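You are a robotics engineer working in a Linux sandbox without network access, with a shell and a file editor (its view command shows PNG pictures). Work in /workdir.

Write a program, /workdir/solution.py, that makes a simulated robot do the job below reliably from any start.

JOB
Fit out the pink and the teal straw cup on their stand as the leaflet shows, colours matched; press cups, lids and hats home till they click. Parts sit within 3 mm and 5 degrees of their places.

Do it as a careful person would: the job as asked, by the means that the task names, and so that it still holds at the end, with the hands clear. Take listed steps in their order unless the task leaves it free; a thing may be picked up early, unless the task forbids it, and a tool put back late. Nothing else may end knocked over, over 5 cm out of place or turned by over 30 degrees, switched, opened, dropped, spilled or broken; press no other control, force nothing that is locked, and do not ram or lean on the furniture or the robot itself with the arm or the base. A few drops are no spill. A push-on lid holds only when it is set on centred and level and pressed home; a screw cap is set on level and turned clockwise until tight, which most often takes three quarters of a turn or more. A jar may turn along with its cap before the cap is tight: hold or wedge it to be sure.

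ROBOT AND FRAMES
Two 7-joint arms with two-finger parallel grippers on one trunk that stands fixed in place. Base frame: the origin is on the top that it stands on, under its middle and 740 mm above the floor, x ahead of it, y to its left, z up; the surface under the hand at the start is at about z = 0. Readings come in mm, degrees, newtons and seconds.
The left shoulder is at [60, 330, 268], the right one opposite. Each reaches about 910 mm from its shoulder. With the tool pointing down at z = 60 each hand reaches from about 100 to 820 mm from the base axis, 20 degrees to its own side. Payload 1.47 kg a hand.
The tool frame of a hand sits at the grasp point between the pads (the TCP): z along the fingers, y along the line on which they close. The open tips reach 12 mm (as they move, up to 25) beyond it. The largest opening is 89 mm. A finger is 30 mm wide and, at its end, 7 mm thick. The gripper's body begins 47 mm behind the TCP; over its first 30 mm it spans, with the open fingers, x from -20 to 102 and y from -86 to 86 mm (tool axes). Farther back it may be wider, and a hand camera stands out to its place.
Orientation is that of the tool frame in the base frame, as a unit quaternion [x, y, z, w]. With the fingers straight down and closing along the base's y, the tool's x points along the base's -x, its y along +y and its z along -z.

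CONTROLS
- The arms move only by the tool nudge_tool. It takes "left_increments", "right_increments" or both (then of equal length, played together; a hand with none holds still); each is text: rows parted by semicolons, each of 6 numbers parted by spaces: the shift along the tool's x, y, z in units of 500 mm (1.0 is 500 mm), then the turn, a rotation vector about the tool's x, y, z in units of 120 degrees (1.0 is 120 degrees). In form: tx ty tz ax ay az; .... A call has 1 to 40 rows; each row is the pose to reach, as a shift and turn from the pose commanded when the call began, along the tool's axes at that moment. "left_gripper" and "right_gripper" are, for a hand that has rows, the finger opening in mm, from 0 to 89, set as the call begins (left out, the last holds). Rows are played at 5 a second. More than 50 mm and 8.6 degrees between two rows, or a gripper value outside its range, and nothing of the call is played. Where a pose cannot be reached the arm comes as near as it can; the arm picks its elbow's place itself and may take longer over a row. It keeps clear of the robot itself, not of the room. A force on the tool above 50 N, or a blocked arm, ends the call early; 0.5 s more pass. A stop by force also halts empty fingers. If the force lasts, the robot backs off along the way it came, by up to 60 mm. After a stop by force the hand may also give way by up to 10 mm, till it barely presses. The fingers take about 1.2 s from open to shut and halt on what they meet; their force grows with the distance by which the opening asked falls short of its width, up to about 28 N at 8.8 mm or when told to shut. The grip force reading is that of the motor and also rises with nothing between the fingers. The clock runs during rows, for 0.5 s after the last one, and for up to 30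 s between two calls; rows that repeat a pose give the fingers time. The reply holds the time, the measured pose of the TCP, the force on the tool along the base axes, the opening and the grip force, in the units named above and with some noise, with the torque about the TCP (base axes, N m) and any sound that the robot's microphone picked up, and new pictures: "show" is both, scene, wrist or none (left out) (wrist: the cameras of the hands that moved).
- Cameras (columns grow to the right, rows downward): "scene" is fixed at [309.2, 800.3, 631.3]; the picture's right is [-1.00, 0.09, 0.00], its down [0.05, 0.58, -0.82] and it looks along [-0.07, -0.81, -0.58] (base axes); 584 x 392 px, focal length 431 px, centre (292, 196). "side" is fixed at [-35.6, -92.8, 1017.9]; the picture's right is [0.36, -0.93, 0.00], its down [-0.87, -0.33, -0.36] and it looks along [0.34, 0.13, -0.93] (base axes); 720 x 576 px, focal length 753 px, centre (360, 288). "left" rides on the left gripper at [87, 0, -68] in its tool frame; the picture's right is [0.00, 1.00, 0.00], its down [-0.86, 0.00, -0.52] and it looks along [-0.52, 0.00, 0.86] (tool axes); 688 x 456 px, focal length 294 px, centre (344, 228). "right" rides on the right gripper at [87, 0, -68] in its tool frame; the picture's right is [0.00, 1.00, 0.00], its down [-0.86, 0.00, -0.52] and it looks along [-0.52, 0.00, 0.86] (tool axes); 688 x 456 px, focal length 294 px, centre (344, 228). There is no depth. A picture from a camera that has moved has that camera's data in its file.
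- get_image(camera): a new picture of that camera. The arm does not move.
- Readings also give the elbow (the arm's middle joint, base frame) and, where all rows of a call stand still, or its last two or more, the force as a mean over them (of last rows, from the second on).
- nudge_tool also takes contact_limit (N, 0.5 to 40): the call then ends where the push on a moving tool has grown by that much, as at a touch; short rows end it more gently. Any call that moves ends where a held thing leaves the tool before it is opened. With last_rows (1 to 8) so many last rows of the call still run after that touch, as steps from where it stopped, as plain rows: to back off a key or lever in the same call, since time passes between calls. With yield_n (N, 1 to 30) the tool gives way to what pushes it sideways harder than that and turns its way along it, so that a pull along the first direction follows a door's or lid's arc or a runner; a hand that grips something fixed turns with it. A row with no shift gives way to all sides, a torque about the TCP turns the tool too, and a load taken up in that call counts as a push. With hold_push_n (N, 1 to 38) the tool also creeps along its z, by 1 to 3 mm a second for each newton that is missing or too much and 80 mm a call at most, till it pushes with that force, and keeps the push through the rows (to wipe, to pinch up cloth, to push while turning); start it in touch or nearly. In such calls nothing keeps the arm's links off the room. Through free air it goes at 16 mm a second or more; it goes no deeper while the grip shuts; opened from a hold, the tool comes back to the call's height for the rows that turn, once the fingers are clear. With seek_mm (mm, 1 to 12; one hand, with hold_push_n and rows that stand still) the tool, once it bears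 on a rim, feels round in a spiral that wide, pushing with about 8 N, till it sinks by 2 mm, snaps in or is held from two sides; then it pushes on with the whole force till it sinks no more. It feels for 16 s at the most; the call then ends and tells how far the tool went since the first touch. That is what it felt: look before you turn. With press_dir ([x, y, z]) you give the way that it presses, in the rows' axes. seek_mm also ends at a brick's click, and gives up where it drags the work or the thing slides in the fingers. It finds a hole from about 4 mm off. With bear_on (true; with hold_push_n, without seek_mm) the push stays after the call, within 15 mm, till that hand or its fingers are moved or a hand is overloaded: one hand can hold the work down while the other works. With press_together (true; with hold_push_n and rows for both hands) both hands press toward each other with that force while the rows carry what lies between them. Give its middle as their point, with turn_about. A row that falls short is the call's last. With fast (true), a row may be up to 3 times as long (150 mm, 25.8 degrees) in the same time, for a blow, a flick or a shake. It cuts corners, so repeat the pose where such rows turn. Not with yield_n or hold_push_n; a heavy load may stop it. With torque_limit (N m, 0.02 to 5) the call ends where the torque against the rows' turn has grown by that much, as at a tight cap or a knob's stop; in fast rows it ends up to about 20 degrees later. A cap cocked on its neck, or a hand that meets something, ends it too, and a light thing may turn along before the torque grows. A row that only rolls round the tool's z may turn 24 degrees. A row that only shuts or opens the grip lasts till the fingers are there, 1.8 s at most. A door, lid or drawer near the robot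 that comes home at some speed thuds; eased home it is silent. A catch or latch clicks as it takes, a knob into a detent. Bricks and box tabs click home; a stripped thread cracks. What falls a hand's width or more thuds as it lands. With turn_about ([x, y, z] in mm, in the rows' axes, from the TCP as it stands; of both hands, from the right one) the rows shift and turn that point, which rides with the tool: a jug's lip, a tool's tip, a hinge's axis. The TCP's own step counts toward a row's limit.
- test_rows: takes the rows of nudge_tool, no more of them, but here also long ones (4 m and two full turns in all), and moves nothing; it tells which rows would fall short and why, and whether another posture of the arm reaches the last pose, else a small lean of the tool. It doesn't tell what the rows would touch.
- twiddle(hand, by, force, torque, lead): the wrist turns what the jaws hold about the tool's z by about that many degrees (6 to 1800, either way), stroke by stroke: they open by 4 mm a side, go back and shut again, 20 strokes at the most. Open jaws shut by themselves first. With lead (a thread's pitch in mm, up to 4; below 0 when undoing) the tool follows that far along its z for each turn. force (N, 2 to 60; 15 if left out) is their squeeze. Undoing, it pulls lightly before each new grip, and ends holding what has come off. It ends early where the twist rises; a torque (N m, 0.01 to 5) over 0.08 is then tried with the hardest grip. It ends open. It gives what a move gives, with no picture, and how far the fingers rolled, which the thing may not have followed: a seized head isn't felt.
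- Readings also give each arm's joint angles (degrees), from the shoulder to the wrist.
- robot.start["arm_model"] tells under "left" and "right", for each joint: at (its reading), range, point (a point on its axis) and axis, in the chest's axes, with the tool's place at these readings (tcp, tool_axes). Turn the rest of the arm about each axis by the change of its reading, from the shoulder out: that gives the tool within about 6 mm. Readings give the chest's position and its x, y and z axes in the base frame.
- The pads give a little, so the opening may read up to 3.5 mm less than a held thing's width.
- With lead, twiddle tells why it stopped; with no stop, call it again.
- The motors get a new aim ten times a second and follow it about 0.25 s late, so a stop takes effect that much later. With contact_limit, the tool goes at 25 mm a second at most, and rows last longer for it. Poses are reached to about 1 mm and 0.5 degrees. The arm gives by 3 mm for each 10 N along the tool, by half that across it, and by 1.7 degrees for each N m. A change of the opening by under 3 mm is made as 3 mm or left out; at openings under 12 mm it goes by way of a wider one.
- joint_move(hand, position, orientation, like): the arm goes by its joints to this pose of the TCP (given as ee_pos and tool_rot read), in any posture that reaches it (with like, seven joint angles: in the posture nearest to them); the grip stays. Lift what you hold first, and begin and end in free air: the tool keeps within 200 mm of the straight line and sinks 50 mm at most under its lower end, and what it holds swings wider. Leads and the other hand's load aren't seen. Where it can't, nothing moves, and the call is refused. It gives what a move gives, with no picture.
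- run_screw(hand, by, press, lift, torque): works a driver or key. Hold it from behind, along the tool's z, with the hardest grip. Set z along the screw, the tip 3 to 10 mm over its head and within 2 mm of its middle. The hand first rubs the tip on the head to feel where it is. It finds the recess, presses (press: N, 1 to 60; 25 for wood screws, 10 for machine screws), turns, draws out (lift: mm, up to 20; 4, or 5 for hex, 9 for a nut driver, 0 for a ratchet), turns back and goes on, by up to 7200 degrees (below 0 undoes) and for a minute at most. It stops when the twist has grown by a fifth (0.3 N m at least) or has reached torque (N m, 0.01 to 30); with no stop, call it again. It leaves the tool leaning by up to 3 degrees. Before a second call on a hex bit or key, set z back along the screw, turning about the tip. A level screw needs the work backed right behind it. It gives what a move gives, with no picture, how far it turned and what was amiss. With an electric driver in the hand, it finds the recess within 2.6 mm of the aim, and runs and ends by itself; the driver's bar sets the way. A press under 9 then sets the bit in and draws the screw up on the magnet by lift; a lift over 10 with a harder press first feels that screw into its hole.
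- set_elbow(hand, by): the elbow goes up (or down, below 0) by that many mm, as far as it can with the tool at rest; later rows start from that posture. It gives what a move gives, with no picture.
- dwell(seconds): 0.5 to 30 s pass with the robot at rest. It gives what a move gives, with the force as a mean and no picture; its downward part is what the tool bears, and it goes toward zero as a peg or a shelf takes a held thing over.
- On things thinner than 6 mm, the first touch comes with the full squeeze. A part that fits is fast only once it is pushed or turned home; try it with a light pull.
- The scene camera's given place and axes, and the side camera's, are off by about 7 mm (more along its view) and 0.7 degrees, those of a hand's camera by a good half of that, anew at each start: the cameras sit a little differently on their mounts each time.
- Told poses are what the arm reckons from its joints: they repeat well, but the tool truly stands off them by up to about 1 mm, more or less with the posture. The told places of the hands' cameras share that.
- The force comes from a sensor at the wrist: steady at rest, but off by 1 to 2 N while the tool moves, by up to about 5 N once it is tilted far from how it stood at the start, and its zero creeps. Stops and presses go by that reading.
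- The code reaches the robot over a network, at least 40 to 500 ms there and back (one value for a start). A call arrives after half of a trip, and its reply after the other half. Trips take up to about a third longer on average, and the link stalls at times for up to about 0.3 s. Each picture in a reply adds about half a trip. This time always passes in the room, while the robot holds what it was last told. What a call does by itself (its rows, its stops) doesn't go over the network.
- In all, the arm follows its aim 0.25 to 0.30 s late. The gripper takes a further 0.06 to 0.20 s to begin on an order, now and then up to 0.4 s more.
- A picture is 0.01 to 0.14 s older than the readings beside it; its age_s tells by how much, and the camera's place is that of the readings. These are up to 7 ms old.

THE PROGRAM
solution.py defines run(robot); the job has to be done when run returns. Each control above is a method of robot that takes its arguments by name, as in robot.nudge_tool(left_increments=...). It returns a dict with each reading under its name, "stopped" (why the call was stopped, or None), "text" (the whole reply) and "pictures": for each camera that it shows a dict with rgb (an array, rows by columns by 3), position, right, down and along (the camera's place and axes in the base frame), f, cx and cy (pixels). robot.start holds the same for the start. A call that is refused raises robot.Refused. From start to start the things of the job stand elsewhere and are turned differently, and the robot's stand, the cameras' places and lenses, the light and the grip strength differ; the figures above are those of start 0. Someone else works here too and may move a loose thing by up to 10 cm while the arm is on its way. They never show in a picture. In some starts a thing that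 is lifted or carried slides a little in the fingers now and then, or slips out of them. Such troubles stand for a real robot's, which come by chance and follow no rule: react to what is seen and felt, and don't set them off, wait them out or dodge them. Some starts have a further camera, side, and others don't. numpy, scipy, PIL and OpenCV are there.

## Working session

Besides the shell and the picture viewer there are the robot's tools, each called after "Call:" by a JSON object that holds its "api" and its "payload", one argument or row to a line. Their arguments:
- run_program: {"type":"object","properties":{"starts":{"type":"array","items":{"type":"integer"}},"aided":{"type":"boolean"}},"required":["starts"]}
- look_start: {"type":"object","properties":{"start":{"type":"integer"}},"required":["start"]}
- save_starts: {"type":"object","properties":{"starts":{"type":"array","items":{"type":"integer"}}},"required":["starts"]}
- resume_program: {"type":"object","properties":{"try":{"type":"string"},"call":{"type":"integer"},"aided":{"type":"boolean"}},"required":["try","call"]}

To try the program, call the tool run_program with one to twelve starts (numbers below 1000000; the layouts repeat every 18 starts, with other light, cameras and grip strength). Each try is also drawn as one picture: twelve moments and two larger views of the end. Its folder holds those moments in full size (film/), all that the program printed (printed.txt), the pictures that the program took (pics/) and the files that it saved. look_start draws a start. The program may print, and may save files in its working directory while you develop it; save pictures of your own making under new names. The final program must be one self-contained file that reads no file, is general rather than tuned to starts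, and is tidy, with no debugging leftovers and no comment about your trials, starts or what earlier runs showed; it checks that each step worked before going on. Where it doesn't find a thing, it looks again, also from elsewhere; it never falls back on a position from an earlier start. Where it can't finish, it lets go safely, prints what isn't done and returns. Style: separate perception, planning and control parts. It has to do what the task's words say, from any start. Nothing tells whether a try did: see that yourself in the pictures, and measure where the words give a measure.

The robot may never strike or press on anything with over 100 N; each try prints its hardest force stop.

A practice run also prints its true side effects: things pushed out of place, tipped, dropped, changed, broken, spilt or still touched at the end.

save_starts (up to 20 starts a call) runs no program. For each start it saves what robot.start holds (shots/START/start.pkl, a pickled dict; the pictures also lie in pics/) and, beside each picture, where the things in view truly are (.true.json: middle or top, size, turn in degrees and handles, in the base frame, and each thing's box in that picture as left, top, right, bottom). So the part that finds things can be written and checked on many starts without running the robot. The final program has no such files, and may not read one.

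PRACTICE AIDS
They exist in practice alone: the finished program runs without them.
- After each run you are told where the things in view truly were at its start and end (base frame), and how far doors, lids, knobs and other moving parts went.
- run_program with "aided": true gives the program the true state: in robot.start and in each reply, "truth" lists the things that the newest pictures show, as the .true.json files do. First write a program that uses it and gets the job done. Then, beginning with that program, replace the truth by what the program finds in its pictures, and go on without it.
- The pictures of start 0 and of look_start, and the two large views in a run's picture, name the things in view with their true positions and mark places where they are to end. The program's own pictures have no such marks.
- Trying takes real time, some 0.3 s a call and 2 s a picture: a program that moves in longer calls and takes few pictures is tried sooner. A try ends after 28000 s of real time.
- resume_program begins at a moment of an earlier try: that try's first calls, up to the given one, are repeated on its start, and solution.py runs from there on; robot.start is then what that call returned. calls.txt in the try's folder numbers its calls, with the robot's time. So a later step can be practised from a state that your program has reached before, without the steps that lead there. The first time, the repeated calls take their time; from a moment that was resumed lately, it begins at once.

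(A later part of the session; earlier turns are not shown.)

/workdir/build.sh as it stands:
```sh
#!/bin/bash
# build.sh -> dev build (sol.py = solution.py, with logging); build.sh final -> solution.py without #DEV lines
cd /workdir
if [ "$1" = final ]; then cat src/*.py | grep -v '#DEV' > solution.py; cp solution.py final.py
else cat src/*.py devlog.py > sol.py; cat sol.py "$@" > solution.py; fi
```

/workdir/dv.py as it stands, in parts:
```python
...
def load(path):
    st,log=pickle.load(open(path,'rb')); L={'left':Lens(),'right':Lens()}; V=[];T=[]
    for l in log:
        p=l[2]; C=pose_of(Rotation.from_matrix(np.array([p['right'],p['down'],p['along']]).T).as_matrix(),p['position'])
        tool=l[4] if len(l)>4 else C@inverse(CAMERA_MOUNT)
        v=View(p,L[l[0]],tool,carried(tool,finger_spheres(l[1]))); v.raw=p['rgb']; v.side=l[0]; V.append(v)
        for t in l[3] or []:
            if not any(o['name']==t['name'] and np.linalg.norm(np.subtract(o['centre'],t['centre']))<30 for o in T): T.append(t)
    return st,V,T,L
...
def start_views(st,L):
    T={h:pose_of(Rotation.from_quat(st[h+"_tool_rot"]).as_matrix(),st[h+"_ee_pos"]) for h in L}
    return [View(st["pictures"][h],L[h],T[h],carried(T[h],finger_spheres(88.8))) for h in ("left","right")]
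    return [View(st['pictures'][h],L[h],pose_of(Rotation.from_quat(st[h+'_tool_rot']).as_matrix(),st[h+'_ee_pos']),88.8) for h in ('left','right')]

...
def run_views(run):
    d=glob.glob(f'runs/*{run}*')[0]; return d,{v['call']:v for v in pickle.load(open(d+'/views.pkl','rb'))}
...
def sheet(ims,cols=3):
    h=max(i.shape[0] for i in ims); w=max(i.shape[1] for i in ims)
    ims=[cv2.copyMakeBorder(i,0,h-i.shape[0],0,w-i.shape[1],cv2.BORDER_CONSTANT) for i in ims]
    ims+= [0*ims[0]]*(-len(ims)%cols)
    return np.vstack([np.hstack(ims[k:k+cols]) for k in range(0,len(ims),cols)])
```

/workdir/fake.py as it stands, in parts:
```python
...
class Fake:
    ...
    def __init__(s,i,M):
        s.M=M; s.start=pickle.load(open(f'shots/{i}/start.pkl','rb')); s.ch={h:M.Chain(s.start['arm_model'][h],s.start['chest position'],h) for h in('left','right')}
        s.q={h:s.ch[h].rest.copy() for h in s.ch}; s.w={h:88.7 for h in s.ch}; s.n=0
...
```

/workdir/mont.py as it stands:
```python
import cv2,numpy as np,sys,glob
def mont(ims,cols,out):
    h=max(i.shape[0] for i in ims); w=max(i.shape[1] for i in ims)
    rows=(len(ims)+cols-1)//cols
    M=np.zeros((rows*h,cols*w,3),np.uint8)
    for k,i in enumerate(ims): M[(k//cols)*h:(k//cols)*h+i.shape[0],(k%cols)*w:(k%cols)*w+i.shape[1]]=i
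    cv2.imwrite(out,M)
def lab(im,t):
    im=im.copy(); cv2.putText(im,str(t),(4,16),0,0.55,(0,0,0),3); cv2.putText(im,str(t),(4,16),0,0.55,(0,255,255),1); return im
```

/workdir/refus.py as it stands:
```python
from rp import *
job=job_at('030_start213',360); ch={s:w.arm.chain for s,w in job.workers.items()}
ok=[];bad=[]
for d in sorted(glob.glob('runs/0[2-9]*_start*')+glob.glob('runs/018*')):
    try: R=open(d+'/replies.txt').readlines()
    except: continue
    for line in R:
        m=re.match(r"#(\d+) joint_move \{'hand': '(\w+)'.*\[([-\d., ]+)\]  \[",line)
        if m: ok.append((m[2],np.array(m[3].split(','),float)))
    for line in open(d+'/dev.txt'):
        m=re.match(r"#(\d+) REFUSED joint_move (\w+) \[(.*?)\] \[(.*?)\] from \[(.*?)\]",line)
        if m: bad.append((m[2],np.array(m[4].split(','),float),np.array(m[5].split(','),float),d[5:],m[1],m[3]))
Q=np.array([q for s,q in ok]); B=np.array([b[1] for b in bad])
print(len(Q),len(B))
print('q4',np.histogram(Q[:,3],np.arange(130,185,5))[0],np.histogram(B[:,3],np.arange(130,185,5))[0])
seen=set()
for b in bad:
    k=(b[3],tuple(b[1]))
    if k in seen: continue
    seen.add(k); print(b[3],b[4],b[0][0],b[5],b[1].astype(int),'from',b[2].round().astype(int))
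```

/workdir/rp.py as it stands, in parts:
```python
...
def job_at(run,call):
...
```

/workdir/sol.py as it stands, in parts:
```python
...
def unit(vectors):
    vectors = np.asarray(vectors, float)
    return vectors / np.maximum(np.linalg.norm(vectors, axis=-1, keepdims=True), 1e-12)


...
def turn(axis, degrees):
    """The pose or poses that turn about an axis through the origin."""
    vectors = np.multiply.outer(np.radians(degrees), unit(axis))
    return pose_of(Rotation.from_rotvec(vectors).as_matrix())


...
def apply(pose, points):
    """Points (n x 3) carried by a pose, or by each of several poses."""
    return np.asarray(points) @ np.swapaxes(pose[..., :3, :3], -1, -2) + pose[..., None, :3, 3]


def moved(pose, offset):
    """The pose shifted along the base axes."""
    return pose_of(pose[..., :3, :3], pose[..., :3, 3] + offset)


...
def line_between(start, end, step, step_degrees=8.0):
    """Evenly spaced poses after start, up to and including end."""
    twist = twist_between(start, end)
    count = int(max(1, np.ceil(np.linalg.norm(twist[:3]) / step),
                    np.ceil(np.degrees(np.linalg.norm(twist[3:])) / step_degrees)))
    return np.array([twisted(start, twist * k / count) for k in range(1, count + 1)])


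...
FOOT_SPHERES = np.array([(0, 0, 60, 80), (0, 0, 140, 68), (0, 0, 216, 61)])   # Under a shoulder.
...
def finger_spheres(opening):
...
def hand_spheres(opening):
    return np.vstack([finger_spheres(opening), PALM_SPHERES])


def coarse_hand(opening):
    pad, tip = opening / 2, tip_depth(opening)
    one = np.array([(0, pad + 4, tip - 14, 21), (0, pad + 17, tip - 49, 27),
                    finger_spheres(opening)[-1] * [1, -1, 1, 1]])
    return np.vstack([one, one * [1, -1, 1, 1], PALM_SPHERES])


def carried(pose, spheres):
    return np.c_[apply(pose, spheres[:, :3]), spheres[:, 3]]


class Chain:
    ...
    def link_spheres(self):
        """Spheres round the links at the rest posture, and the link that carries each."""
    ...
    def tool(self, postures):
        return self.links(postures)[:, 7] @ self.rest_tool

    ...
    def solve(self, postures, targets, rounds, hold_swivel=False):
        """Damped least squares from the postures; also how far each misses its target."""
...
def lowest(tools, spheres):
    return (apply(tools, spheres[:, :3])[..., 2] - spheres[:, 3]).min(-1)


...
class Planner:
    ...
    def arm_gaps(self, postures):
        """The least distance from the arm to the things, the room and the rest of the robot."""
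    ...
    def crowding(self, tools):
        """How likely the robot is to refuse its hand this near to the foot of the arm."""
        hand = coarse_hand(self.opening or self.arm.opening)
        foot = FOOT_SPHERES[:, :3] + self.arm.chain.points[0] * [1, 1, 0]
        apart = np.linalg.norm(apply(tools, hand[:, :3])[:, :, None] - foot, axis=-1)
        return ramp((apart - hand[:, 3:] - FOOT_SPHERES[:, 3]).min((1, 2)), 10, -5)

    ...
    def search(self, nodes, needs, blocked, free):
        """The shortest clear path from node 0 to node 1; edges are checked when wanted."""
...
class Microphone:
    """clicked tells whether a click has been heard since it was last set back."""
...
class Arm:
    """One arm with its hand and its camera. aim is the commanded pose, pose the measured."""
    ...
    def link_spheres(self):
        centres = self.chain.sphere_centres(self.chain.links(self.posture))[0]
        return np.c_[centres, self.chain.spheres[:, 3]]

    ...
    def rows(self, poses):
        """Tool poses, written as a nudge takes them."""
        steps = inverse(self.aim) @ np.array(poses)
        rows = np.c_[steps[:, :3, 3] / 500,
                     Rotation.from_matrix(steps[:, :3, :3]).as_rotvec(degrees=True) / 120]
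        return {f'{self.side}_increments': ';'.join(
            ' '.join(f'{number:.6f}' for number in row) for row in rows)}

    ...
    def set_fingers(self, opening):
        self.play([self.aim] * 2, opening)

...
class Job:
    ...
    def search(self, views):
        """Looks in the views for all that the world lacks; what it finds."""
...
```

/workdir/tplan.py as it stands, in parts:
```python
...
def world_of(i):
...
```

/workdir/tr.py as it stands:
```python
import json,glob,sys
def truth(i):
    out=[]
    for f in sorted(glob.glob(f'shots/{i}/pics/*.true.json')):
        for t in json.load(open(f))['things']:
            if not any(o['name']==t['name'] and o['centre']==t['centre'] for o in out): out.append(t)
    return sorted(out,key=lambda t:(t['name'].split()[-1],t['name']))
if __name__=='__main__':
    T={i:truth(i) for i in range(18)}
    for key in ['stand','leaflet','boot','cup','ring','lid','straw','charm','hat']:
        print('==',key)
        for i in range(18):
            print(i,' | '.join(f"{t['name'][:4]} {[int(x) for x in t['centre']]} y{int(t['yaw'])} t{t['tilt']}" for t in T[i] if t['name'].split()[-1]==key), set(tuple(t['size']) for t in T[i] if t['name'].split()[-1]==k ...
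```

```bash
cd /workdir; sed -i "s|try: R=open(d+'/replies.txt').readlines()|try: R=open(d+'/replies.txt').readlines(); open(d+'/dev.txt')|" refus.py; python3 refus.py > o0.txt; wc -l o0.txt; head -90 o0.txt | cut -c1-170
```

```text
105 o0.txt
5554 189
q4 [482 407 396 319 252 156  84  27   4   1] [14 33 31 24 24  6  9 12 10  8]
018_start127 369 r 296.0, -63.0, 214.0 [ 56   2  33 176  62 -71  75] from [ 65 -26  36 163  44 -39  64]
018_start127 489 r 427.0, 27.0, 321.0 [ 53 -18  -2 139  89   4 -85] from [ 49 -21  -4 146 168 -53 -98]
018_start127 519 l 234.0, 329.0, 172.0 [ -56  -35   37  152 -157  -59 -128] from [ -50  -23   36  142 -100  -12 -128]
018_start127 539 l 574.0, 164.0, 326.0 [ -34  -20   45  135  -76    3 -131] from [ -49  -32   33  151 -160  -59 -122]
018_start127 632 l 567.0, 296.0, 281.0 [-12 -13   3 145 -66 -10  25] from [ -17   -9   -1  160 -123  -59   33]
018_start127 637 l 558.0, 331.0, 337.0 [ -6 -18   8 129  -8  39  18] from [-10 -13   2 143 -71 -10  31]
018_start128 116 r 587.0, -247.0, 358.0 [-23 -17  20 136 -77  -8 -71] from [ -17  -19  -19  144 -162  -50  -43]
018_start128 175 l 473.0, 62.0, 404.0 [ 36 -25  11 138  90 -11 -89] from [  29  -28   11  154  161  -60 -116]
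018_start128 180 l 334.0, -112.0, 437.0 [ 42 -21  12 122  19  37 -63] from [ 34 -25  12 139  88 -11 -86]
018_start128 457 r 237.0, -322.0, 172.0 [ -52  -33   37  151 -157  -59 -122] from [ -42  -25   25  142  -95   -7 -140]
018_start128 477 r 557.0, -105.0, 323.0 [ -29  -19   47  134  -77    3 -110] from [ -49  -33   35  151 -159  -59 -120]
018_start128 522 l 486.0, -48.0, 363.0 [   2  -13   33  128  -81    3 -127] from [ -26  -36   36  152 -157  -60 -163]
018_start128 527 l 341.0, -107.0, 241.0 [ 29  10  31 104  -6  67 -91] from [   0  -13   34  128  -81    3 -127]
018_start131 485 l 231.0, 384.0, 173.0 [ -67  -33   25  154 -155  -57  -89] from [ -61  -23   25  141  -83   -8 -120]
018_start131 505 l 573.0, 254.0, 329.0 [-36 -24  38 139 -75   3 -98] from [ -60  -31   21  153 -158  -56  -83]
018_start131 545 r 369.0, 152.0, 261.0 [ 25  15  34 146   3 -53  -8] from [ 11 -21  24 141  15  38  -5]
018_start133 317 l 295.0, 207.0, 241.0 [-126   29   91  161   52   87 -148] from [-117   32   96  149   61   84 -137]
018_start133 475 r 202.0, -222.0, 172.0 [ -17  -33   37  151 -157  -58   92] from [ -25  -32   40  148 -100  -13   99]
018_start133 495 r 436.0, 64.0, 321.0 [ -4 -18  45 134 -78   4  97] from [  -7  -30   30  150 -163  -58  100]
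018_start133 523 l 186.0, 331.0, 172.0 [  37  -40  -21  159  165  -60 -122] from [  -6  -18    7  140  116   35 -124]
018_start133 544 l 452.0, 103.0, 360.0 [  30  -34    8  149   93    4 -119] from [  28  -36   -3  154  131  -29 -125]
018_start133 632 r 499.0, -73.0, 214.0 [  3  -8  31 140  91  11  34] from [ 10 -10  30 137 163 -74 -39]
018_start134 140 r 536.0, -175.0, 239.0 [ 50 -11 -23 141 -88  37 141] from [ -19  -19  -14  149 -148  -48  171]
018_start134 487 r 525.0, -123.0, 353.0 [  42  -22  -11  140   83    2 -126] from [  41  -29  -17  148  123  -29 -124]
018_start134 528 l 373.0, -57.0, 325.0 [ 84 -25 -26 143  76   2 -70] from [ 76 -26 -25 149 158 -56 -84]
018_start134 572 r 494.0, -233.0, 213.0 [ 34 -22 -24 152 118  17 -34] from [  29  -41  -17  159  151  -57 -104]
018_start134 620 r 218.0, -159.0, 241.0 [  -4  -21  -30  177   59  101 -157] from [  18  -15  -32  119    9  100 -146]
018_start136 123 r 381.0, 108.0, 263.0 [  3  -2  40 147 -31 -28  21] from [ -8 -28  25 131  12  62  18]
018_start136 500 l 524.0, 213.0, 348.0 [-22 -35  32 147 -71   5  52] from [ -63  -33   36  150 -158  -60   54]
018_start137 167 l 455.0, 92.0, 223.0 [ 58 -16 -15 148  92  -6   2] from [ 62 -21   1 157 140 -76 -58]
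018_start137 172 l 346.0, 52.0, 215.0 [ 54 -12 -30 139  45  63  63] from [ 55 -16 -12 148  94  -6   1]
018_start137 232 l 211.0, 167.0, 205.0 [ -42  -34   30  163 -126  -73 -137] from [-15 -24  15 142 -71  14   4]
018_start137 429 l 249.0, 141.0, 241.0 [-117   13  100  162   60   99 -156] from [-61 -24  48 124  26 136 -11]
018_start137 509 r 466.0, -33.0, 376.0 [  16  -27   17  141  -56   11 -114] from [ -32  -27   26  150 -156  -58 -109]
018_start137 541 l 254.0, 283.0, 173.0 [ -57  -31   42  150 -148  -62 -127] from [ -67  -19   56  127 -155  -67 -113]
018_start137 561 l 518.0, 97.0, 324.0 [ -13  -23   32  140  -76    0 -117] from [ -45  -27   36  148 -153  -59 -118]
018_start139 513 r 513.0, -63.0, 323.0 [ -16  -22   39  138  -75    1 -115] from [ -23  -28   24  150 -157  -56  -96]
018_start139 556 l 413.0, -13.0, 328.0 [ 77 -27 -27 145  75   2 -74] from [ 66 -29 -26 151 156 -56 -89]
018_start139 587 r 228.0, -325.0, 176.0 [ -49  -32   24  154 -156  -60 -116] from [ -38  -24   22  138  -92   -6 -136]
018_start139 607 r 553.0, -140.0, 323.0 [ -22  -20   36  137  -80    3 -102] from [ -31  -29   14  152 -162  -58 -103]
018_start141 243 l 300.0, 197.0, 230.0 [ -82  -38   49  172   81  124 -155] from [-50 -27  40 140  36 110 -10]
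018_start141 536 l 237.0, 384.0, 173.0 [ -66  -32   25  153 -155  -56  -88] from [ -56  -23   23  138  -88   -4 -116]
018_start141 556 l 541.0, 226.0, 385.0 [ -7 -29  17 142 -58  13 -97] from [ -62  -31   24  152 -156  -56  -85]
018_start143 484 l 548.0, 112.0, 364.0 [  42  -18  -11  134   83    3 -116] from [  43  -27  -18  145  122  -29 -117]
018_start143 525 r 483.0, -12.0, 215.0 [ 18   0  32 136  84 -11  28] from [ 26  -1  34 152 113 -69 -31]
018_start143 528 r 407.0, 105.0, 272.0 [ 12   1  29 120  55  47  86] from [ 21   1  29 135  88 -12  24]
018_start143 577 l 507.0, 13.0, 291.0 [ -4  -9  36 128  41  28  75] from [  6  -2  36 140  88 -28  30]
020_start133 50 r 541.0, -17.0, 291.0 [ 29  -4   6 129  70  14  68] from [ 24  -4  26 135 116 -36  24]
020_start133 107 l 572.0, 601.0, 308.0 [-35  -4   3 130 -54   5 -62] from [ -42    0  -24  138 -154  -85    4]
023_start126 451 r 340.0, 89.0, 338.0 [ 25 -25  25 142 -79   3 110] from [   5  -33   22  154 -166  -58  102]
023_start128 144 r 367.0, 78.0, 333.0 [ 84 -23 -32 138  37  20 -98] from [  64  -32  -30  145   94  -16 -119]
023_start128 205 l 341.0, -109.0, 336.0 [ 57 -18   3 141  40   8 -89] from [  43  -25    5  148  101  -25 -104]
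023_start128 485 r 560.0, -113.0, 325.0 [-31 -20  48 134 -76   2  37] from [ -53  -35   37  151 -157  -60   53]
023_start128 527 l 487.0, -49.0, 365.0 [   2  -12   33  128  -81    3 -127] from [ -26  -36   36  152 -157  -61 -163]
023_start128 605 l 328.0, -95.0, 301.0 [-37  65  90 159 168  80 117] from [-17   6  58 151  97  81 127]
023_start131 492 l 574.0, 266.0, 327.0 [-40 -25  40 140 -74   2  79] from [ -68  -34   26  154 -154  -58   91]
023_start131 597 r 370.0, 152.0, 262.0 [ 25  14  34 145   3 -52  -9] from [ 11 -21  24 141  15  39  -6]
023_start133 570 r 447.0, 52.0, 324.0 [-10 -20  48 135 -76   3 -87] from [ -18  -34   37  151 -157  -60  -88]
023_start133 725 l 626.0, 34.0, 370.0 [-14   4  35 117 -64  -4  43] from [ -24    1   19  130 -104  -64   34]
023_start134 460 r 525.0, -123.0, 355.0 [  42  -22  -11  140   82    2 -127] from [  43  -30  -18  148  122  -29 -124]
023_start134 533 r 495.0, -235.0, 214.0 [ 34 -22 -24 152 119  17 -35] from [  29  -41  -17  159  151  -57 -104]
023_start138 478 r 608.0, -56.0, 365.0 [-18  -4  40 122 -50   6   7] from [ -37  -27   25  150 -158  -59   59]
023_start138 529 l 526.0, 20.0, 315.0 [-22 -14  49 131 -81   3  80] from [ -38  -32   36  150 -158  -59   73]
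023_start141 191 l 555.0, 322.0, 360.0 [-18 -23  31 139  94  -8 -18] from [-16 -23  32 150 139 -57 -70]
023_start141 194 l 538.0, 150.0, 367.0 [-19 -23  30 129  49  41  34] from [-18 -23  32 139  96  -8 -20]
023_start141 509 l 511.0, 164.0, 327.0 [ 39 -27 -12 146  83   3 109] from [ 31 -26 -24 150 159 -57 111]
023_start143 481 l 547.0, 111.0, 362.0 [  42  -17  -11  135   82    3 -116] from [  43  -27  -18  146  121  -29 -115]
023_start143 522 r 485.0, -11.0, 215.0 [ 17   0  32 135  85 -11  27] from [ 25  -1  35 151 114 -69 -32]
023_start143 525 r 411.0, 104.0, 272.0 [ 11   2  29 119  55  48  86] from [ 20   1  30 134  90 -11  22]
028_start181 476 l 579.0, 177.0, 329.0 [-38 -22  47 135 -75   2  46] from [ -56  -35   37  151 -157  -60   52]
028_start184 180 l 549.0, 58.0, 313.0 [  0 -10  30 131  84  15 -21] from [  1 -20  30 137 140 -61 -76]
028_start184 461 r 443.0, -10.0, 334.0 [ 71 -26 -26 143  77   6  77] from [ 67 -32 -24 153 156 -57  89]
028_start184 501 l 426.0, 26.0, 335.0 [ 70 -32 -25 147  75   5  94] from [ 64 -32 -24 153 156 -57  87]
028_start184 539 r 311.0, -84.0, 211.0 [   4  -10    0  154   73   84 -144] from [ 10 -34 -23 154   6  81  40]
028_start184 595 l 491.0, 138.0, 337.0 [ 44 -30 -13 147  82   3 105] from [ 41 -30 -26 152 155 -59 107]
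028_start184 671 l 466.0, 57.0, 225.0 [ 60 -14 -33 145 106  28 -40] from [  86  -24  -33  145  147  -49 -114]
028_start186 447 r 525.0, -110.0, 322.0 [-10 -21  27 140 -78  -1  56] from [ -32  -28   26  150 -157  -58   69]
028_start186 487 l 443.0, 13.0, 334.0 [ 49 -22  -2 142  88   2  94] from [ 40 -33  -4 156 168 -55  78]
028_start189 112 l 406.0, -54.0, 213.0 [ 52  -6  -3 139  50  14 -19] from [ 50   2  -5 150 103 -66 -31]
028_start189 643 l 510.0, 184.0, 344.0 [  3 -27   4 144 -96  -4  81] from [   4  -35    6  156 -159  -53  108]
028_start189 648 l 534.0, 365.0, 320.0 [  2 -19   2 132 -34  45  54] from [  4 -27   3 145 -92  -4  76]
028_start190 122 r 382.0, 108.0, 263.0 [  3  -2  40 147 -32 -28  22] from [ -7 -28  24 132  11  62  18]
028_start190 480 l 524.0, 214.0, 349.0 [-22 -35  31 147 -71   5  52] from [ -63  -34   36  150 -158  -60   53]
028_start190 565 l 619.0, 242.0, 323.0 [-22  -9  30 129 104  19  15] from [-21  -4  32 134 130 -32  -2]
028_start191 175 l 512.0, 125.0, 243.0 [ 23 -12  10 142  92   0  -7] from [ 23 -13  21 145 134 -66 -72]
028_start191 180 l 344.0, 51.0, 214.0 [ 24 -11  -1 138  49  67  59] from [ 23 -12  10 142  91   1  -6]
028_start191 455 r 405.0, 9.0, 333.0 [ 63 -26 -11 145  83   4  94] from [ 64 -30 -23 152 157 -56  90]
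028_start191 494 l 472.0, 39.0, 328.0 [ 70 -24 -28 142  76   1 107] from [ 68 -30 -28 151 154 -56  88]
```

```bash
cd /workdir; cp -r src src_v7; cat > xfoot.py <<'E'

def run(robot):
    import pickle
    mic=Microphone(); arm=Arm(robot,'left',mic); out=[]
    foot=np.array([60,330,0.])
    for opening in (0,38,89):
        arm.set_fingers(opening)
        for az in (30,-35):
            for z in (6,70):
                for lean in (0,20,40,60):
                    for roll in (0,45,90):
                        if z==70 and (az<0 or roll==45): continue
                        R=turn(Z,az)@turn(Y,180+lean)@turn(Z,180+roll)
                        low=lowest(R,finger_spheres(opening))
                        poses=[moved(R,foot+apply(turn(Z,az),[[r,0,0]])[0]+Z*(z-low)) for r in np.arange(186,66,-3)]
                        try: t=robot.test_rows(**arm.rows(poses))['text']
                        except robot.Refused as e: t='REF '+str(e)
                        out.append((opening,az,z,lean,roll,np.array(poses),t))
    pickle.dump(out,open('foot.pkl','wb'))
    print(out[0][-1][:600]); print(out[7][-1][:600])
E
./build.sh xfoot.py; python3 - <<'E'
from dv import *
R=turn(Z,0)@turn(Y,180+40)@turn(Z,180); print(R.round(2))
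E
```

```text
[[ 0.77  0.   -0.64  0.  ]
 [ 0.   -1.    0.    0.  ]
 [-0.64 -0.   -0.77  0.  ]
 [ 0.    0.    0.    1.  ]]
```

Call:
{"api": "run_program", "payload": {
  "starts": [211],
  "aided": true
}}

```text
start 211: the program ran to its end; ended at 18 s after 99 calls; force stops 0; side effects: none; picture: runs/031_start211/film.png
truly, at the start (base frame, mm): white cup stand middle [300.0, -4.0, 13.0], turned 176.0 degrees; pink cup boot middle [224.0, -174.0, 21.0], turned -122.0 degrees; pink handle ring middle [418.0, -227.0, 40.0], turned -98.0 degrees; pink straw middle [404.0, -367.0, 91.0], turned -98.0 degrees; snowflake charm middle [238.0, -253.0, 21.0], turned -98.0 degrees; teal cup boot middle [259.0, 198.0, 21.0], turned -86.0 degrees; teal handle ring middle [427.0, 234.0, 40.0], turned -86.0 degrees; teal straw middle [423.0, 374.0, 91.0], turned -86.0 degrees; snowflake charm middle [250.0, 273.0, 21.0], turned -86.0 degrees; pink glitter cup middle [301.0, -327.0, 35.0], turned -36.0 degrees; pink cup lid middle [327.0, -235.0, 17.0], turned -98.0 degrees; pink straw hat middle [228.0, -327.0, 22.0], turned -98.0 degrees; teal glitter cup middle [340.0, 353.0, 66.0], turned -86.0 degrees; teal cup lid middle [336.0, 248.0, 17.0], turned -86.0 degrees; teal straw hat middle [205.0, 353.0, 14.0], turned 79.0 degrees; pink parts board middle [327.0, -265.0, 32.0], turned -98.0 degrees
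truly, at the end (base frame, mm): white cup stand middle [300.0, -4.0, 13.0], turned 176.0 degrees; pink cup boot middle [224.0, -174.0, 21.0], turned -122.0 degrees; pink handle ring middle [418.0, -227.0, 40.0], turned -98.0 degrees; pink straw middle [404.0, -367.0, 91.0], turned -98.0 degrees; snowflake charm middle [238.0, -253.0, 21.0], turned -98.0 degrees; teal cup boot middle [259.0, 198.0, 21.0], turned -86.0 degrees; teal handle ring middle [427.0, 234.0, 40.0], turned -86.0 degrees; teal straw middle [423.0, 374.0, 91.0], turned -86.0 degrees; snowflake charm middle [250.0, 273.0, 21.0], turned -86.0 degrees; pink glitter cup middle [301.0, -327.0, 35.0], turned -36.0 degrees; pink cup lid middle [327.0, -235.0, 17.0], turned -98.0 degrees; pink straw hat middle [228.0, -327.0, 22.0], turned -98.0 degrees; teal glitter cup middle [340.0, 353.0, 66.0], turned -86.0 degrees; teal cup lid middle [336.0, 248.0, 17.0], turned -86.0 degrees; teal straw hat middle [205.0, 353.0, 14.0], turned 79.0 degrees; pink parts board middle [327.0, -265.0, 32.0], turned -98.0 degrees
left hand would fall short: row 1, 2, 3, 4, 5, 6, 7, 8, 9, 10, 11, 12, 13, 14, 15, 16, 17, 18, 19, 20, 21, 22, 23, 24, 25, 26, 27, 28, 29, 30, 31, 32, 33, 34, 35, 36, 37, 38, 39, 40 (row 1: joint 2, 7 at its end (1 is at the shoulder); short by 215.0 mm and 79.0 degrees; no clear posture reaches the last pose from here)
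left hand would fall short: row 31, 32, 33, 34, 35, 36, 37, 38, 39, 40 (row 31: the arm would meet the robot's body; short by 5.0 mm and 0.0 degrees; no clear posture reaches the last pose from here)
```

```bash
cd /workdir; cat > tfoot.py <<'E'
from dv import *
import re
D=pickle.load(open('runs/031_start211/foot.pkl','rb')); foot=np.array([60,330,0.])
for o,az,z,lean,roll,P,t in D:
    m=re.search(r'\(row (\d+): (.*?); short by ([\d.]+) mm',t)
    if not m: print(o,az,z,lean,roll,t[:60]); continue
    k=int(m[1])-1
    if k==0: continue
    # last good pose approx
    r=np.hypot(*(P[k,:2,3]-foot[:2]))+float(m[3]); T=moved(P[k],unit((P[k,:3,3]-foot)*[1,1,0])*float(m[3]))
    S=carried(T,hand_spheres(o)); d=np.hypot(*(S[:,:2]-foot[:2]).T)-S[:,3]; i=d.argmin()
    C=carried(T,coarse_hand(o)); F=FOOT_SPHERES+[60,330,0,0]; g=(np.linalg.norm(C[:,None,:3]-F[:,:3],axis=-1)-C[:,3:]-F[:,3]).min()
    print(o,az,z,lean,roll,'tcp r',round(r),'nearest',round(d[i]),'at z',round(S[i,2]),'old gap',round(g),m[2][:30],m[3],t[-45:])
E
python3 tfoot.py
```

```text
0 30 6 0 45 tcp r 174 nearest 119 at z 132 old gap 51 joint 4 at its end (1 is at th 3.0 lear posture reaches the last pose from here)
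0 30 6 0 90 tcp r 174 nearest 118 at z 72 old gap 39 joint 4 at its end (1 is at th 3.0 lear posture reaches the last pose from here)
0 30 6 20 45 tcp r 103 nearest 81 at z 84 old gap -6 the arm would meet the robot's 4.0 lear posture reaches the last pose from here)
0 30 6 20 90 tcp r 117 nearest 78 at z 85 old gap 1 the arm would meet the robot's 3.0 lear posture reaches the last pose from here)
0 30 6 40 45 tcp r 101 nearest 74 at z 25 old gap -3 the arm would meet the robot's 5.0 lear posture reaches the last pose from here)
0 30 6 40 90 tcp r 97 nearest 77 at z 15 old gap -7 the arm would meet the robot's 4.0 lear posture reaches the last pose from here)
0 30 6 60 45 tcp r 107 nearest 79 at z 31 old gap 1 the arm would meet the robot's 5.0 lear posture reaches the last pose from here)
0 30 6 60 90 tcp r 102 nearest 79 at z 28 old gap -6 the arm would meet the robot's 3.0 lear posture reaches the last pose from here)
0 30 70 0 90 tcp r 143 nearest 87 at z 136 old gap 19 joint 2, 4 at its end (1 is at 5.0 lear posture reaches the last pose from here)
0 30 70 20 90 tcp r 109 nearest 70 at z 149 old gap 2 the arm would meet the robot's 4.0 lear posture reaches the last pose from here)
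0 30 70 40 90 tcp r 102 nearest 82 at z 79 old gap -5 the arm would meet the robot's 3.0 lear posture reaches the last pose from here)
0 30 70 60 90 tcp r 104 nearest 81 at z 92 old gap -1 the arm would meet the robot's 5.0 lear posture reaches the last pose from here)
0 -35 6 0 0 tcp r 175 nearest 104 at z 132 old gap 36 joint 4 at its end (1 is at th 4.0 lear posture reaches the last pose from here)
0 -35 6 0 45 tcp r 175 nearest 120 at z 132 old gap 52 joint 4 at its end (1 is at th 4.0 lear posture reaches the last pose from here)
0 -35 6 0 90 tcp r 175 nearest 119 at z 72 old gap 40 joint 4 at its end (1 is at th 4.0 lear posture reaches the last pose from here)
0 -35 6 20 0 tcp r 97 nearest 64 at z 145 old gap -4 the arm would meet the robot's 4.0 lear posture reaches the last pose from here)
0 -35 6 20 45 tcp r 97 nearest 75 at z 17 old gap -12 the arm would meet the robot's 4.0 lear posture reaches the last pose from here)
0 -35 6 20 90 tcp r 117 nearest 78 at z 85 old gap 1 the arm would meet the robot's 6.0 lear posture reaches the last pose from here)
0 -35 6 40 0 tcp r 101 nearest 74 at z 25 old gap -1 the arm would meet the robot's 5.0 lear posture reaches the last pose from here)
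0 -35 6 40 45 tcp r 101 nearest 74 at z 25 old gap -3 the arm would meet the robot's 5.0 lear posture reaches the last pose from here)
0 -35 6 40 90 tcp r 96 nearest 76 at z 15 old gap -8 the arm would meet the robot's 3.0 lear posture reaches the last pose from here)
0 -35 6 60 0 tcp r 108 nearest 80 at z 31 old gap 4 the arm would meet the robot's 3.0 lear posture reaches the last pose from here)
0 -35 6 60 45 tcp r 108 nearest 80 at z 31 old gap 2 the arm would meet the robot's 3.0 lear posture reaches the last pose from here)
0 -35 6 60 90 tcp r 102 nearest 79 at z 28 old gap -6 the arm would meet the robot's 3.0 lear posture reaches the last pose from here)
38 30 6 0 45 tcp r 174 nearest 119 at z 132 old gap 44 joint 4 at its end (1 is at th 3.0 lear posture reaches the last pose from here)
38 30 6 0 90 tcp r 174 nearest 103 at z 84 old gap 26 joint 4 at its end (1 is at th 3.0 lear posture reaches the last pose from here)
38 30 6 20 45 tcp r 114 nearest 80 at z 26 old gap -5 the arm would meet the robot's 3.0 lear posture reaches the last pose from here)
38 30 6 20 90 tcp r 122 nearest 73 at z 108 old gap -9 the arm would meet the robot's 5.0 lear posture reaches the last pose from here)
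38 30 6 40 45 tcp r 120 nearest 83 at z 42 old gap 2 the arm would meet the robot's 6.0 lear posture reaches the last pose from here)
38 30 6 40 90 tcp r 118 nearest 84 at z 39 old gap -6 the arm would meet the robot's 4.0 lear posture reaches the last pose from here)
38 30 6 60 45 tcp r 117 nearest 83 at z 55 old gap 1 the arm would meet the robot's 3.0 lear posture reaches the last pose from here)
38 30 6 60 90 tcp r 116 nearest 83 at z 51 old gap -5 the arm would meet the robot's 5.0 lear posture reaches the last pose from here)
38 30 70 0 90 tcp r 143 nearest 72 at z 148 old gap 5 joint 2, 4 at its end (1 is at 5.0 lear posture reaches the last pose from here)
38 30 70 20 90 tcp r 121 nearest 72 at z 172 old gap 1 the arm would meet the robot's 4.0 lear posture reaches the last pose from here)
38 30 70 40 90 tcp r 109 nearest 75 at z 103 old gap -2 the arm would meet the robot's 4.0 lear posture reaches the last pose from here)
38 30 70 60 90 tcp r 107 nearest 74 at z 115 old gap 0 the arm would meet the robot's 5.0 lear posture reaches the last pose from here)
38 -35 6 0 0 tcp r 175 nearest 104 at z 132 old gap 36 joint 4 at its end (1 is at th 4.0 lear posture reaches the last pose from here)
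38 -35 6 0 45 tcp r 175 nearest 120 at z 132 old gap 45 joint 4 at its end (1 is at th 4.0 lear posture reaches the last pose from here)
38 -35 6 0 90 tcp r 175 nearest 104 at z 84 old gap 27 joint 4 at its end (1 is at th 4.0 lear posture reaches the last pose from here)
38 -35 6 20 0 tcp r 97 nearest 64 at z 144 old gap -4 the arm would meet the robot's 4.0 lear posture reaches the last pose from here)
38 -35 6 20 45 tcp r 111 nearest 77 at z 26 old gap -8 the arm would meet the robot's 3.0 lear posture reaches the last pose from here)
38 -35 6 20 90 tcp r 120 nearest 71 at z 108 old gap -11 the arm would meet the robot's 3.0 lear posture reaches the last pose from here)
38 -35 6 40 0 tcp r 101 nearest 77 at z 25 old gap 2 the arm would meet the robot's 5.0 lear posture reaches the last pose from here)
38 -35 6 40 45 tcp r 117 nearest 80 at z 42 old gap 0 the arm would meet the robot's 6.0 lear posture reaches the last pose from here)
38 -35 6 40 90 tcp r 117 nearest 83 at z 39 old gap -7 the arm would meet the robot's 6.0 lear posture reaches the last pose from here)
38 -35 6 60 0 tcp r 107 nearest 81 at z 31 old gap 6 the arm would meet the robot's 5.0 lear posture reaches the last pose from here)
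38 -35 6 60 45 tcp r 115 nearest 81 at z 55 old gap -1 the arm would meet the robot's 4.0 lear posture reaches the last pose from here)
38 -35 6 60 90 tcp r 115 nearest 82 at z 51 old gap -6 the arm would meet the robot's 4.0 lear posture reaches the last pose from here)
89 30 6 0 45 tcp r 177 nearest 121 at z 88 old gap 34 the arm would meet the robot's 3.0 lear posture reaches the last pose from here)
89 30 6 0 90 tcp r 177 nearest 86 at z 88 old gap 9 the arm would meet the robot's 3.0 lear posture reaches the last pose from here)
89 30 6 20 45 tcp r 128 nearest 84 at z 38 old gap 2 the arm would meet the robot's 5.0 lear posture reaches the last pose from here)
89 30 6 20 90 tcp r 138 nearest 74 at z 104 old gap -9 the arm would meet the robot's 3.0 lear posture reaches the last pose from here)
89 30 6 40 45 tcp r 123 nearest 84 at z 66 old gap 3 the arm would meet the robot's 3.0 lear posture reaches the last pose from here)
89 30 6 40 90 tcp r 129 nearest 83 at z 72 old gap -6 the arm would meet the robot's 3.0 lear posture reaches the last pose from here)
89 30 6 60 45 tcp r 114 nearest 85 at z 86 old gap 6 the arm would meet the robot's 6.0 lear posture reaches the last pose from here)
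89 30 6 60 90 tcp r 114 nearest 79 at z 94 old gap -1 the arm would meet the robot's 3.0 lear posture reaches the last pose from here)
89 30 70 0 90 tcp r 160 nearest 69 at z 152 old gap 2 the arm would meet the robot's 4.0 lear posture reaches the last pose from here)
89 30 70 20 90 tcp r 130 nearest 66 at z 168 old gap -9 the arm would meet the robot's 4.0 lear posture reaches the last pose from here)
89 30 70 40 90 tcp r 121 nearest 75 at z 136 old gap -4 the arm would meet the robot's 4.0 lear posture reaches the last pose from here)
89 30 70 60 90 tcp r 109 nearest 74 at z 158 old gap 1 the arm would meet the robot's 4.0 lear posture reaches the last pose from here)
89 -35 6 0 0 tcp r 177 nearest 106 at z 120 old gap 39 joint 4 at its end (1 is at th 6.0 lear posture reaches the last pose from here)
89 -35 6 0 45 tcp r 177 nearest 121 at z 88 old gap 34 the arm would meet the robot's 3.0 lear posture reaches the last pose from here)
89 -35 6 0 90 tcp r 177 nearest 86 at z 88 old gap 9 the arm would meet the robot's 3.0 lear posture reaches the last pose from here)
89 -35 6 20 0 tcp r 93 nearest 60 at z 133 old gap -8 the arm would meet the robot's 3.0 lear posture reaches the last pose from here)
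89 -35 6 20 45 tcp r 120 nearest 77 at z 38 old gap -5 the arm would meet the robot's 6.0 lear posture reaches the last pose from here)
89 -35 6 20 90 tcp r 138 nearest 74 at z 104 old gap -9 the arm would meet the robot's 6.0 lear posture reaches the last pose from here)
89 -35 6 40 0 tcp r 84 nearest 79 at z 25 old gap 3 the arm would meet the robot's 6.0 lear posture reaches the last pose from here)
89 -35 6 40 45 tcp r 115 nearest 76 at z 66 old gap -4 the arm would meet the robot's 4.0 lear posture reaches the last pose from here)
89 -35 6 40 90 tcp r 129 nearest 83 at z 72 old gap -6 the arm would meet the robot's 6.0 lear posture reaches the last pose from here)
89 -35 6 60 0 tcp r 87 nearest 83 at z 31 old gap 6 the arm would meet the robot's 3.0 .0, -9.0, -26.0] degrees about the base axes)
89 -35 6 60 45 tcp r 106 nearest 77 at z 86 old gap -2 the arm would meet the robot's 4.0 lear posture reaches the last pose from here)
89 -35 6 60 90 tcp r 114 nearest 79 at z 94 old gap -1 the arm would meet the robot's 6.0 lear posture reaches the last pose from here)
```

```bash
cd /workdir; ./build.sh; cat > t211.py <<'E'
from rp import *
M.note=lambda *a:0
job=job_at('030_start211',849); w=job.left; a=w.arm; a.opening=38
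d,R=run_views('030_start211'); T=R[852]['tool']
q=a.posture
for P in line_between(a.chain.tool(q)[0],T,20.0): q=a.chain.solve(q[None],P[None],10)[0][0]
print(np.degrees(q).round(1), w.planner.arm_gaps(q[None]), w.planner.crowding(T[None]))
S=carried(T,hand_spheres(38)); dd=np.hypot(*(S[:,:2]-[60,330]).T)-S[:,3]; i=dd.argmin(); print(dd[i],S[i]); print(T.round(2))
a.posture=q; print(np.c_[a.chain.owners,a.link_spheres()].round())
E
python3 t211.py
```

```text
[ 13.  -38.1 -43.4 171.4 -27.   73.3  14.2] [32.43388608] [0.43745722]
84.59760077790258 [140.45346179 359.22652469  58.25604757   1.        ]
[[  0.84   0.26  -0.48 156.8 ]
 [  0.22  -0.97  -0.13 389.5 ]
 [ -0.5    0.    -0.87  71.3 ]
 [  0.     0.     0.     1.  ]]
[[   0.   60.  330.   48.   52.]
 [   0.   60.  330.  108.   52.]
 [   0.   60.  330.  168.   52.]
 [   0.   60.  330.  218.   52.]
 [   1.   60.  330.  268.   50.]
 [   1.   44.  262.  268.   50.]
 [   2.    4.  281.  323.   48.]
 [   2.  -18.  348.  370.   58.]
 [   3.  -54.  356.  417.   52.]
 [   3.  -70.  378.  474.   52.]
 [   4.  -79.  399.  522.   53.]
 [   4.  -94.  432.  505.   53.]
 [   4. -107.  464.  489.   53.]
 [   4.  -55.  477.  488.   45.]
 [   4.    5.  471.  497.   45.]
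 [   4.   40.  436.  493.   46.]
 [   5.   86.  433.  446.   46.]
 [   5.  126.  474.  398.   38.]
 [   5.  167.  497.  352.   38.]
 [   5.  206.  492.  314.   42.]
 [   6.  209.  408.  324.   46.]
 [   6.  255.  416.  249.   44.]
 [   6.  277.  422.  288.   44.]
 [   6.  289.  425.  310.   44.]]
```

```bash
cd /workdir; grep -hE "=== GRASP" runs/02[3-9]*/dev.txt runs/030*/dev.txt | grep -oE "cost [0-9.]+" | awk '{b=int($2/2)*2; h[b]++} END{for(k in h) print k,h[k]}' | sort -n | tr '\n' ';'; echo; grep -E "=== GRASP.*cost (1[7-9]|[2-9][0-9])" runs/02[3-9]*/dev.txt runs/030*/dev.txt | grep -v start211 | cut -c6-190; grep -c "no way to take" runs/02[3-9]*/dev.txt runs/030*/dev.txt | grep -v ':0'; awk '{n=substr($1,2)+0} n>=715 && n<=743' runs/030_start211/dev.txt | grep -v still | cut -c1-200
```

```text
0 39;2 164;4 127;6 62;8 56;10 19;12 12;14 6;16 2;18 1;24 1;34 1;36 2;42 1;46 1;50 1;54 1;58 1;62 1;66 1;70 1;74 1;78 1;
023_start128/dev.txt:#550 === GRASP <hatp [174.5, -373.3, 6.5] t110.7 h-119>  cost 25.5 w19 open31 lean 53/60 grip [-8.3, 0.0, 25.5] cpu 367
023_start133/dev.txt:#671 === GRASP <hatt [141.5, 407.4, 7.5] t105.4 h-95>  cost 34.1 w19 open31 lean 48/60 grip [-8.3, -0.0, 25.5] cpu 413
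023_start133/dev.txt:#686 === GRASP <hatt [144.2, 407.2, 6.8] t105.6 h-95> REGRASP cost 36.4 w19 open31 lean 48/60 grip [-8.3, -0.0, 25.5] cpu 440
030_start210/dev.txt:#367 === GRASP <cupt [363.2, 241.7, 34.2] t90.0 h-73>  cost 17.0 w53.6 open61 lean 21/75 grip [-36.0, 0.0, 29.8] cpu 384
runs/029_start200/dev.txt:7
runs/029_start206/dev.txt:7
runs/030_start211/dev.txt:1
runs/030_start212/dev.txt:8
#716 held [-0.38, 0.21, 0.03, 0.15, 0.28, 0.45] [0.57/406] true [232.0, 1.0, 217.0] t0 y-125.0
#716 lineup <charmt [231.7, 1.6, 217.6] t0.2 h176> true [232.0, 1.0, 217.0] t0 y-125.0 [0.57/403] [0.62/635] [0.53/513] [0.65/85] <strawt [232.6, 1.8, 112.7] t0.5 h176> true [233.0, 2.0, 113.0] t0 y-1
#719 felt 0.5
#725 result <charmt [232.9, 3.1, 150.0] t0.1 h176> true [233.0, 3.0, 149.0] t0 y-125.0 off [0.25, 0.58, 0.7, 0.06, 0.1, 0.03] [0.63/423]
#742 search []
#743 TROUBLE NoWay('no way to take the hat')
#743 === GRASP <hatp [226.0, -327.6, 21.1] t0.1 h0>  cost 14.5 w19 open37 lean 8/8 grip [11.4, -0.0, 27.1] cpu 482
```

```bash
cd /workdir; cat > twall.py <<'E'
from dv import *
from tplan import world_of
ims=[]
for i in range(18):
    st=pickle.load(open(f'shots/{i}/start.pkl','rb')); P=st['pictures']; by=min(t.pose[1,3] for t in world_of(i) if t.name=='board')
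    xs=np.arange(-150,800,2.); ys=np.arange(-720,-330,2.)
    X_,Y_=np.meshgrid(xs,ys); W=np.stack([X_,Y_,0*X_],-1); p=P['scene']
    d=W-p['position']; z=d@np.array(p['along']); u=p['cx']+p['f']*(d@np.array(p['right']))/z; v=p['cy']+p['f']*(d@np.array(p['down']))/z
    im=cv2.remap(cv2.cvtColor(p['rgb'],cv2.COLOR_RGB2BGR),u.astype('f4'),v.astype('f4'),cv2.INTER_CUBIC)
    im=np.clip((im.astype(float)-np.median(im[im>0]))*2.5+128,0,255).astype('u1')
    yy=int((min(-485,by-300)+720)/2)
    for x in range(0,im.shape[1],16): cv2.line(im,(x,yy),(x+4,yy),(0,0,255),1)
    cv2.putText(im,f'{i} {by:.0f}',(5,15),0,0.5,(0,255,255),1); ims.append(im)
cv2.imwrite('v/a.png',sheet(ims,3))
E
python3 twall.py
```

```text
(no output)
```

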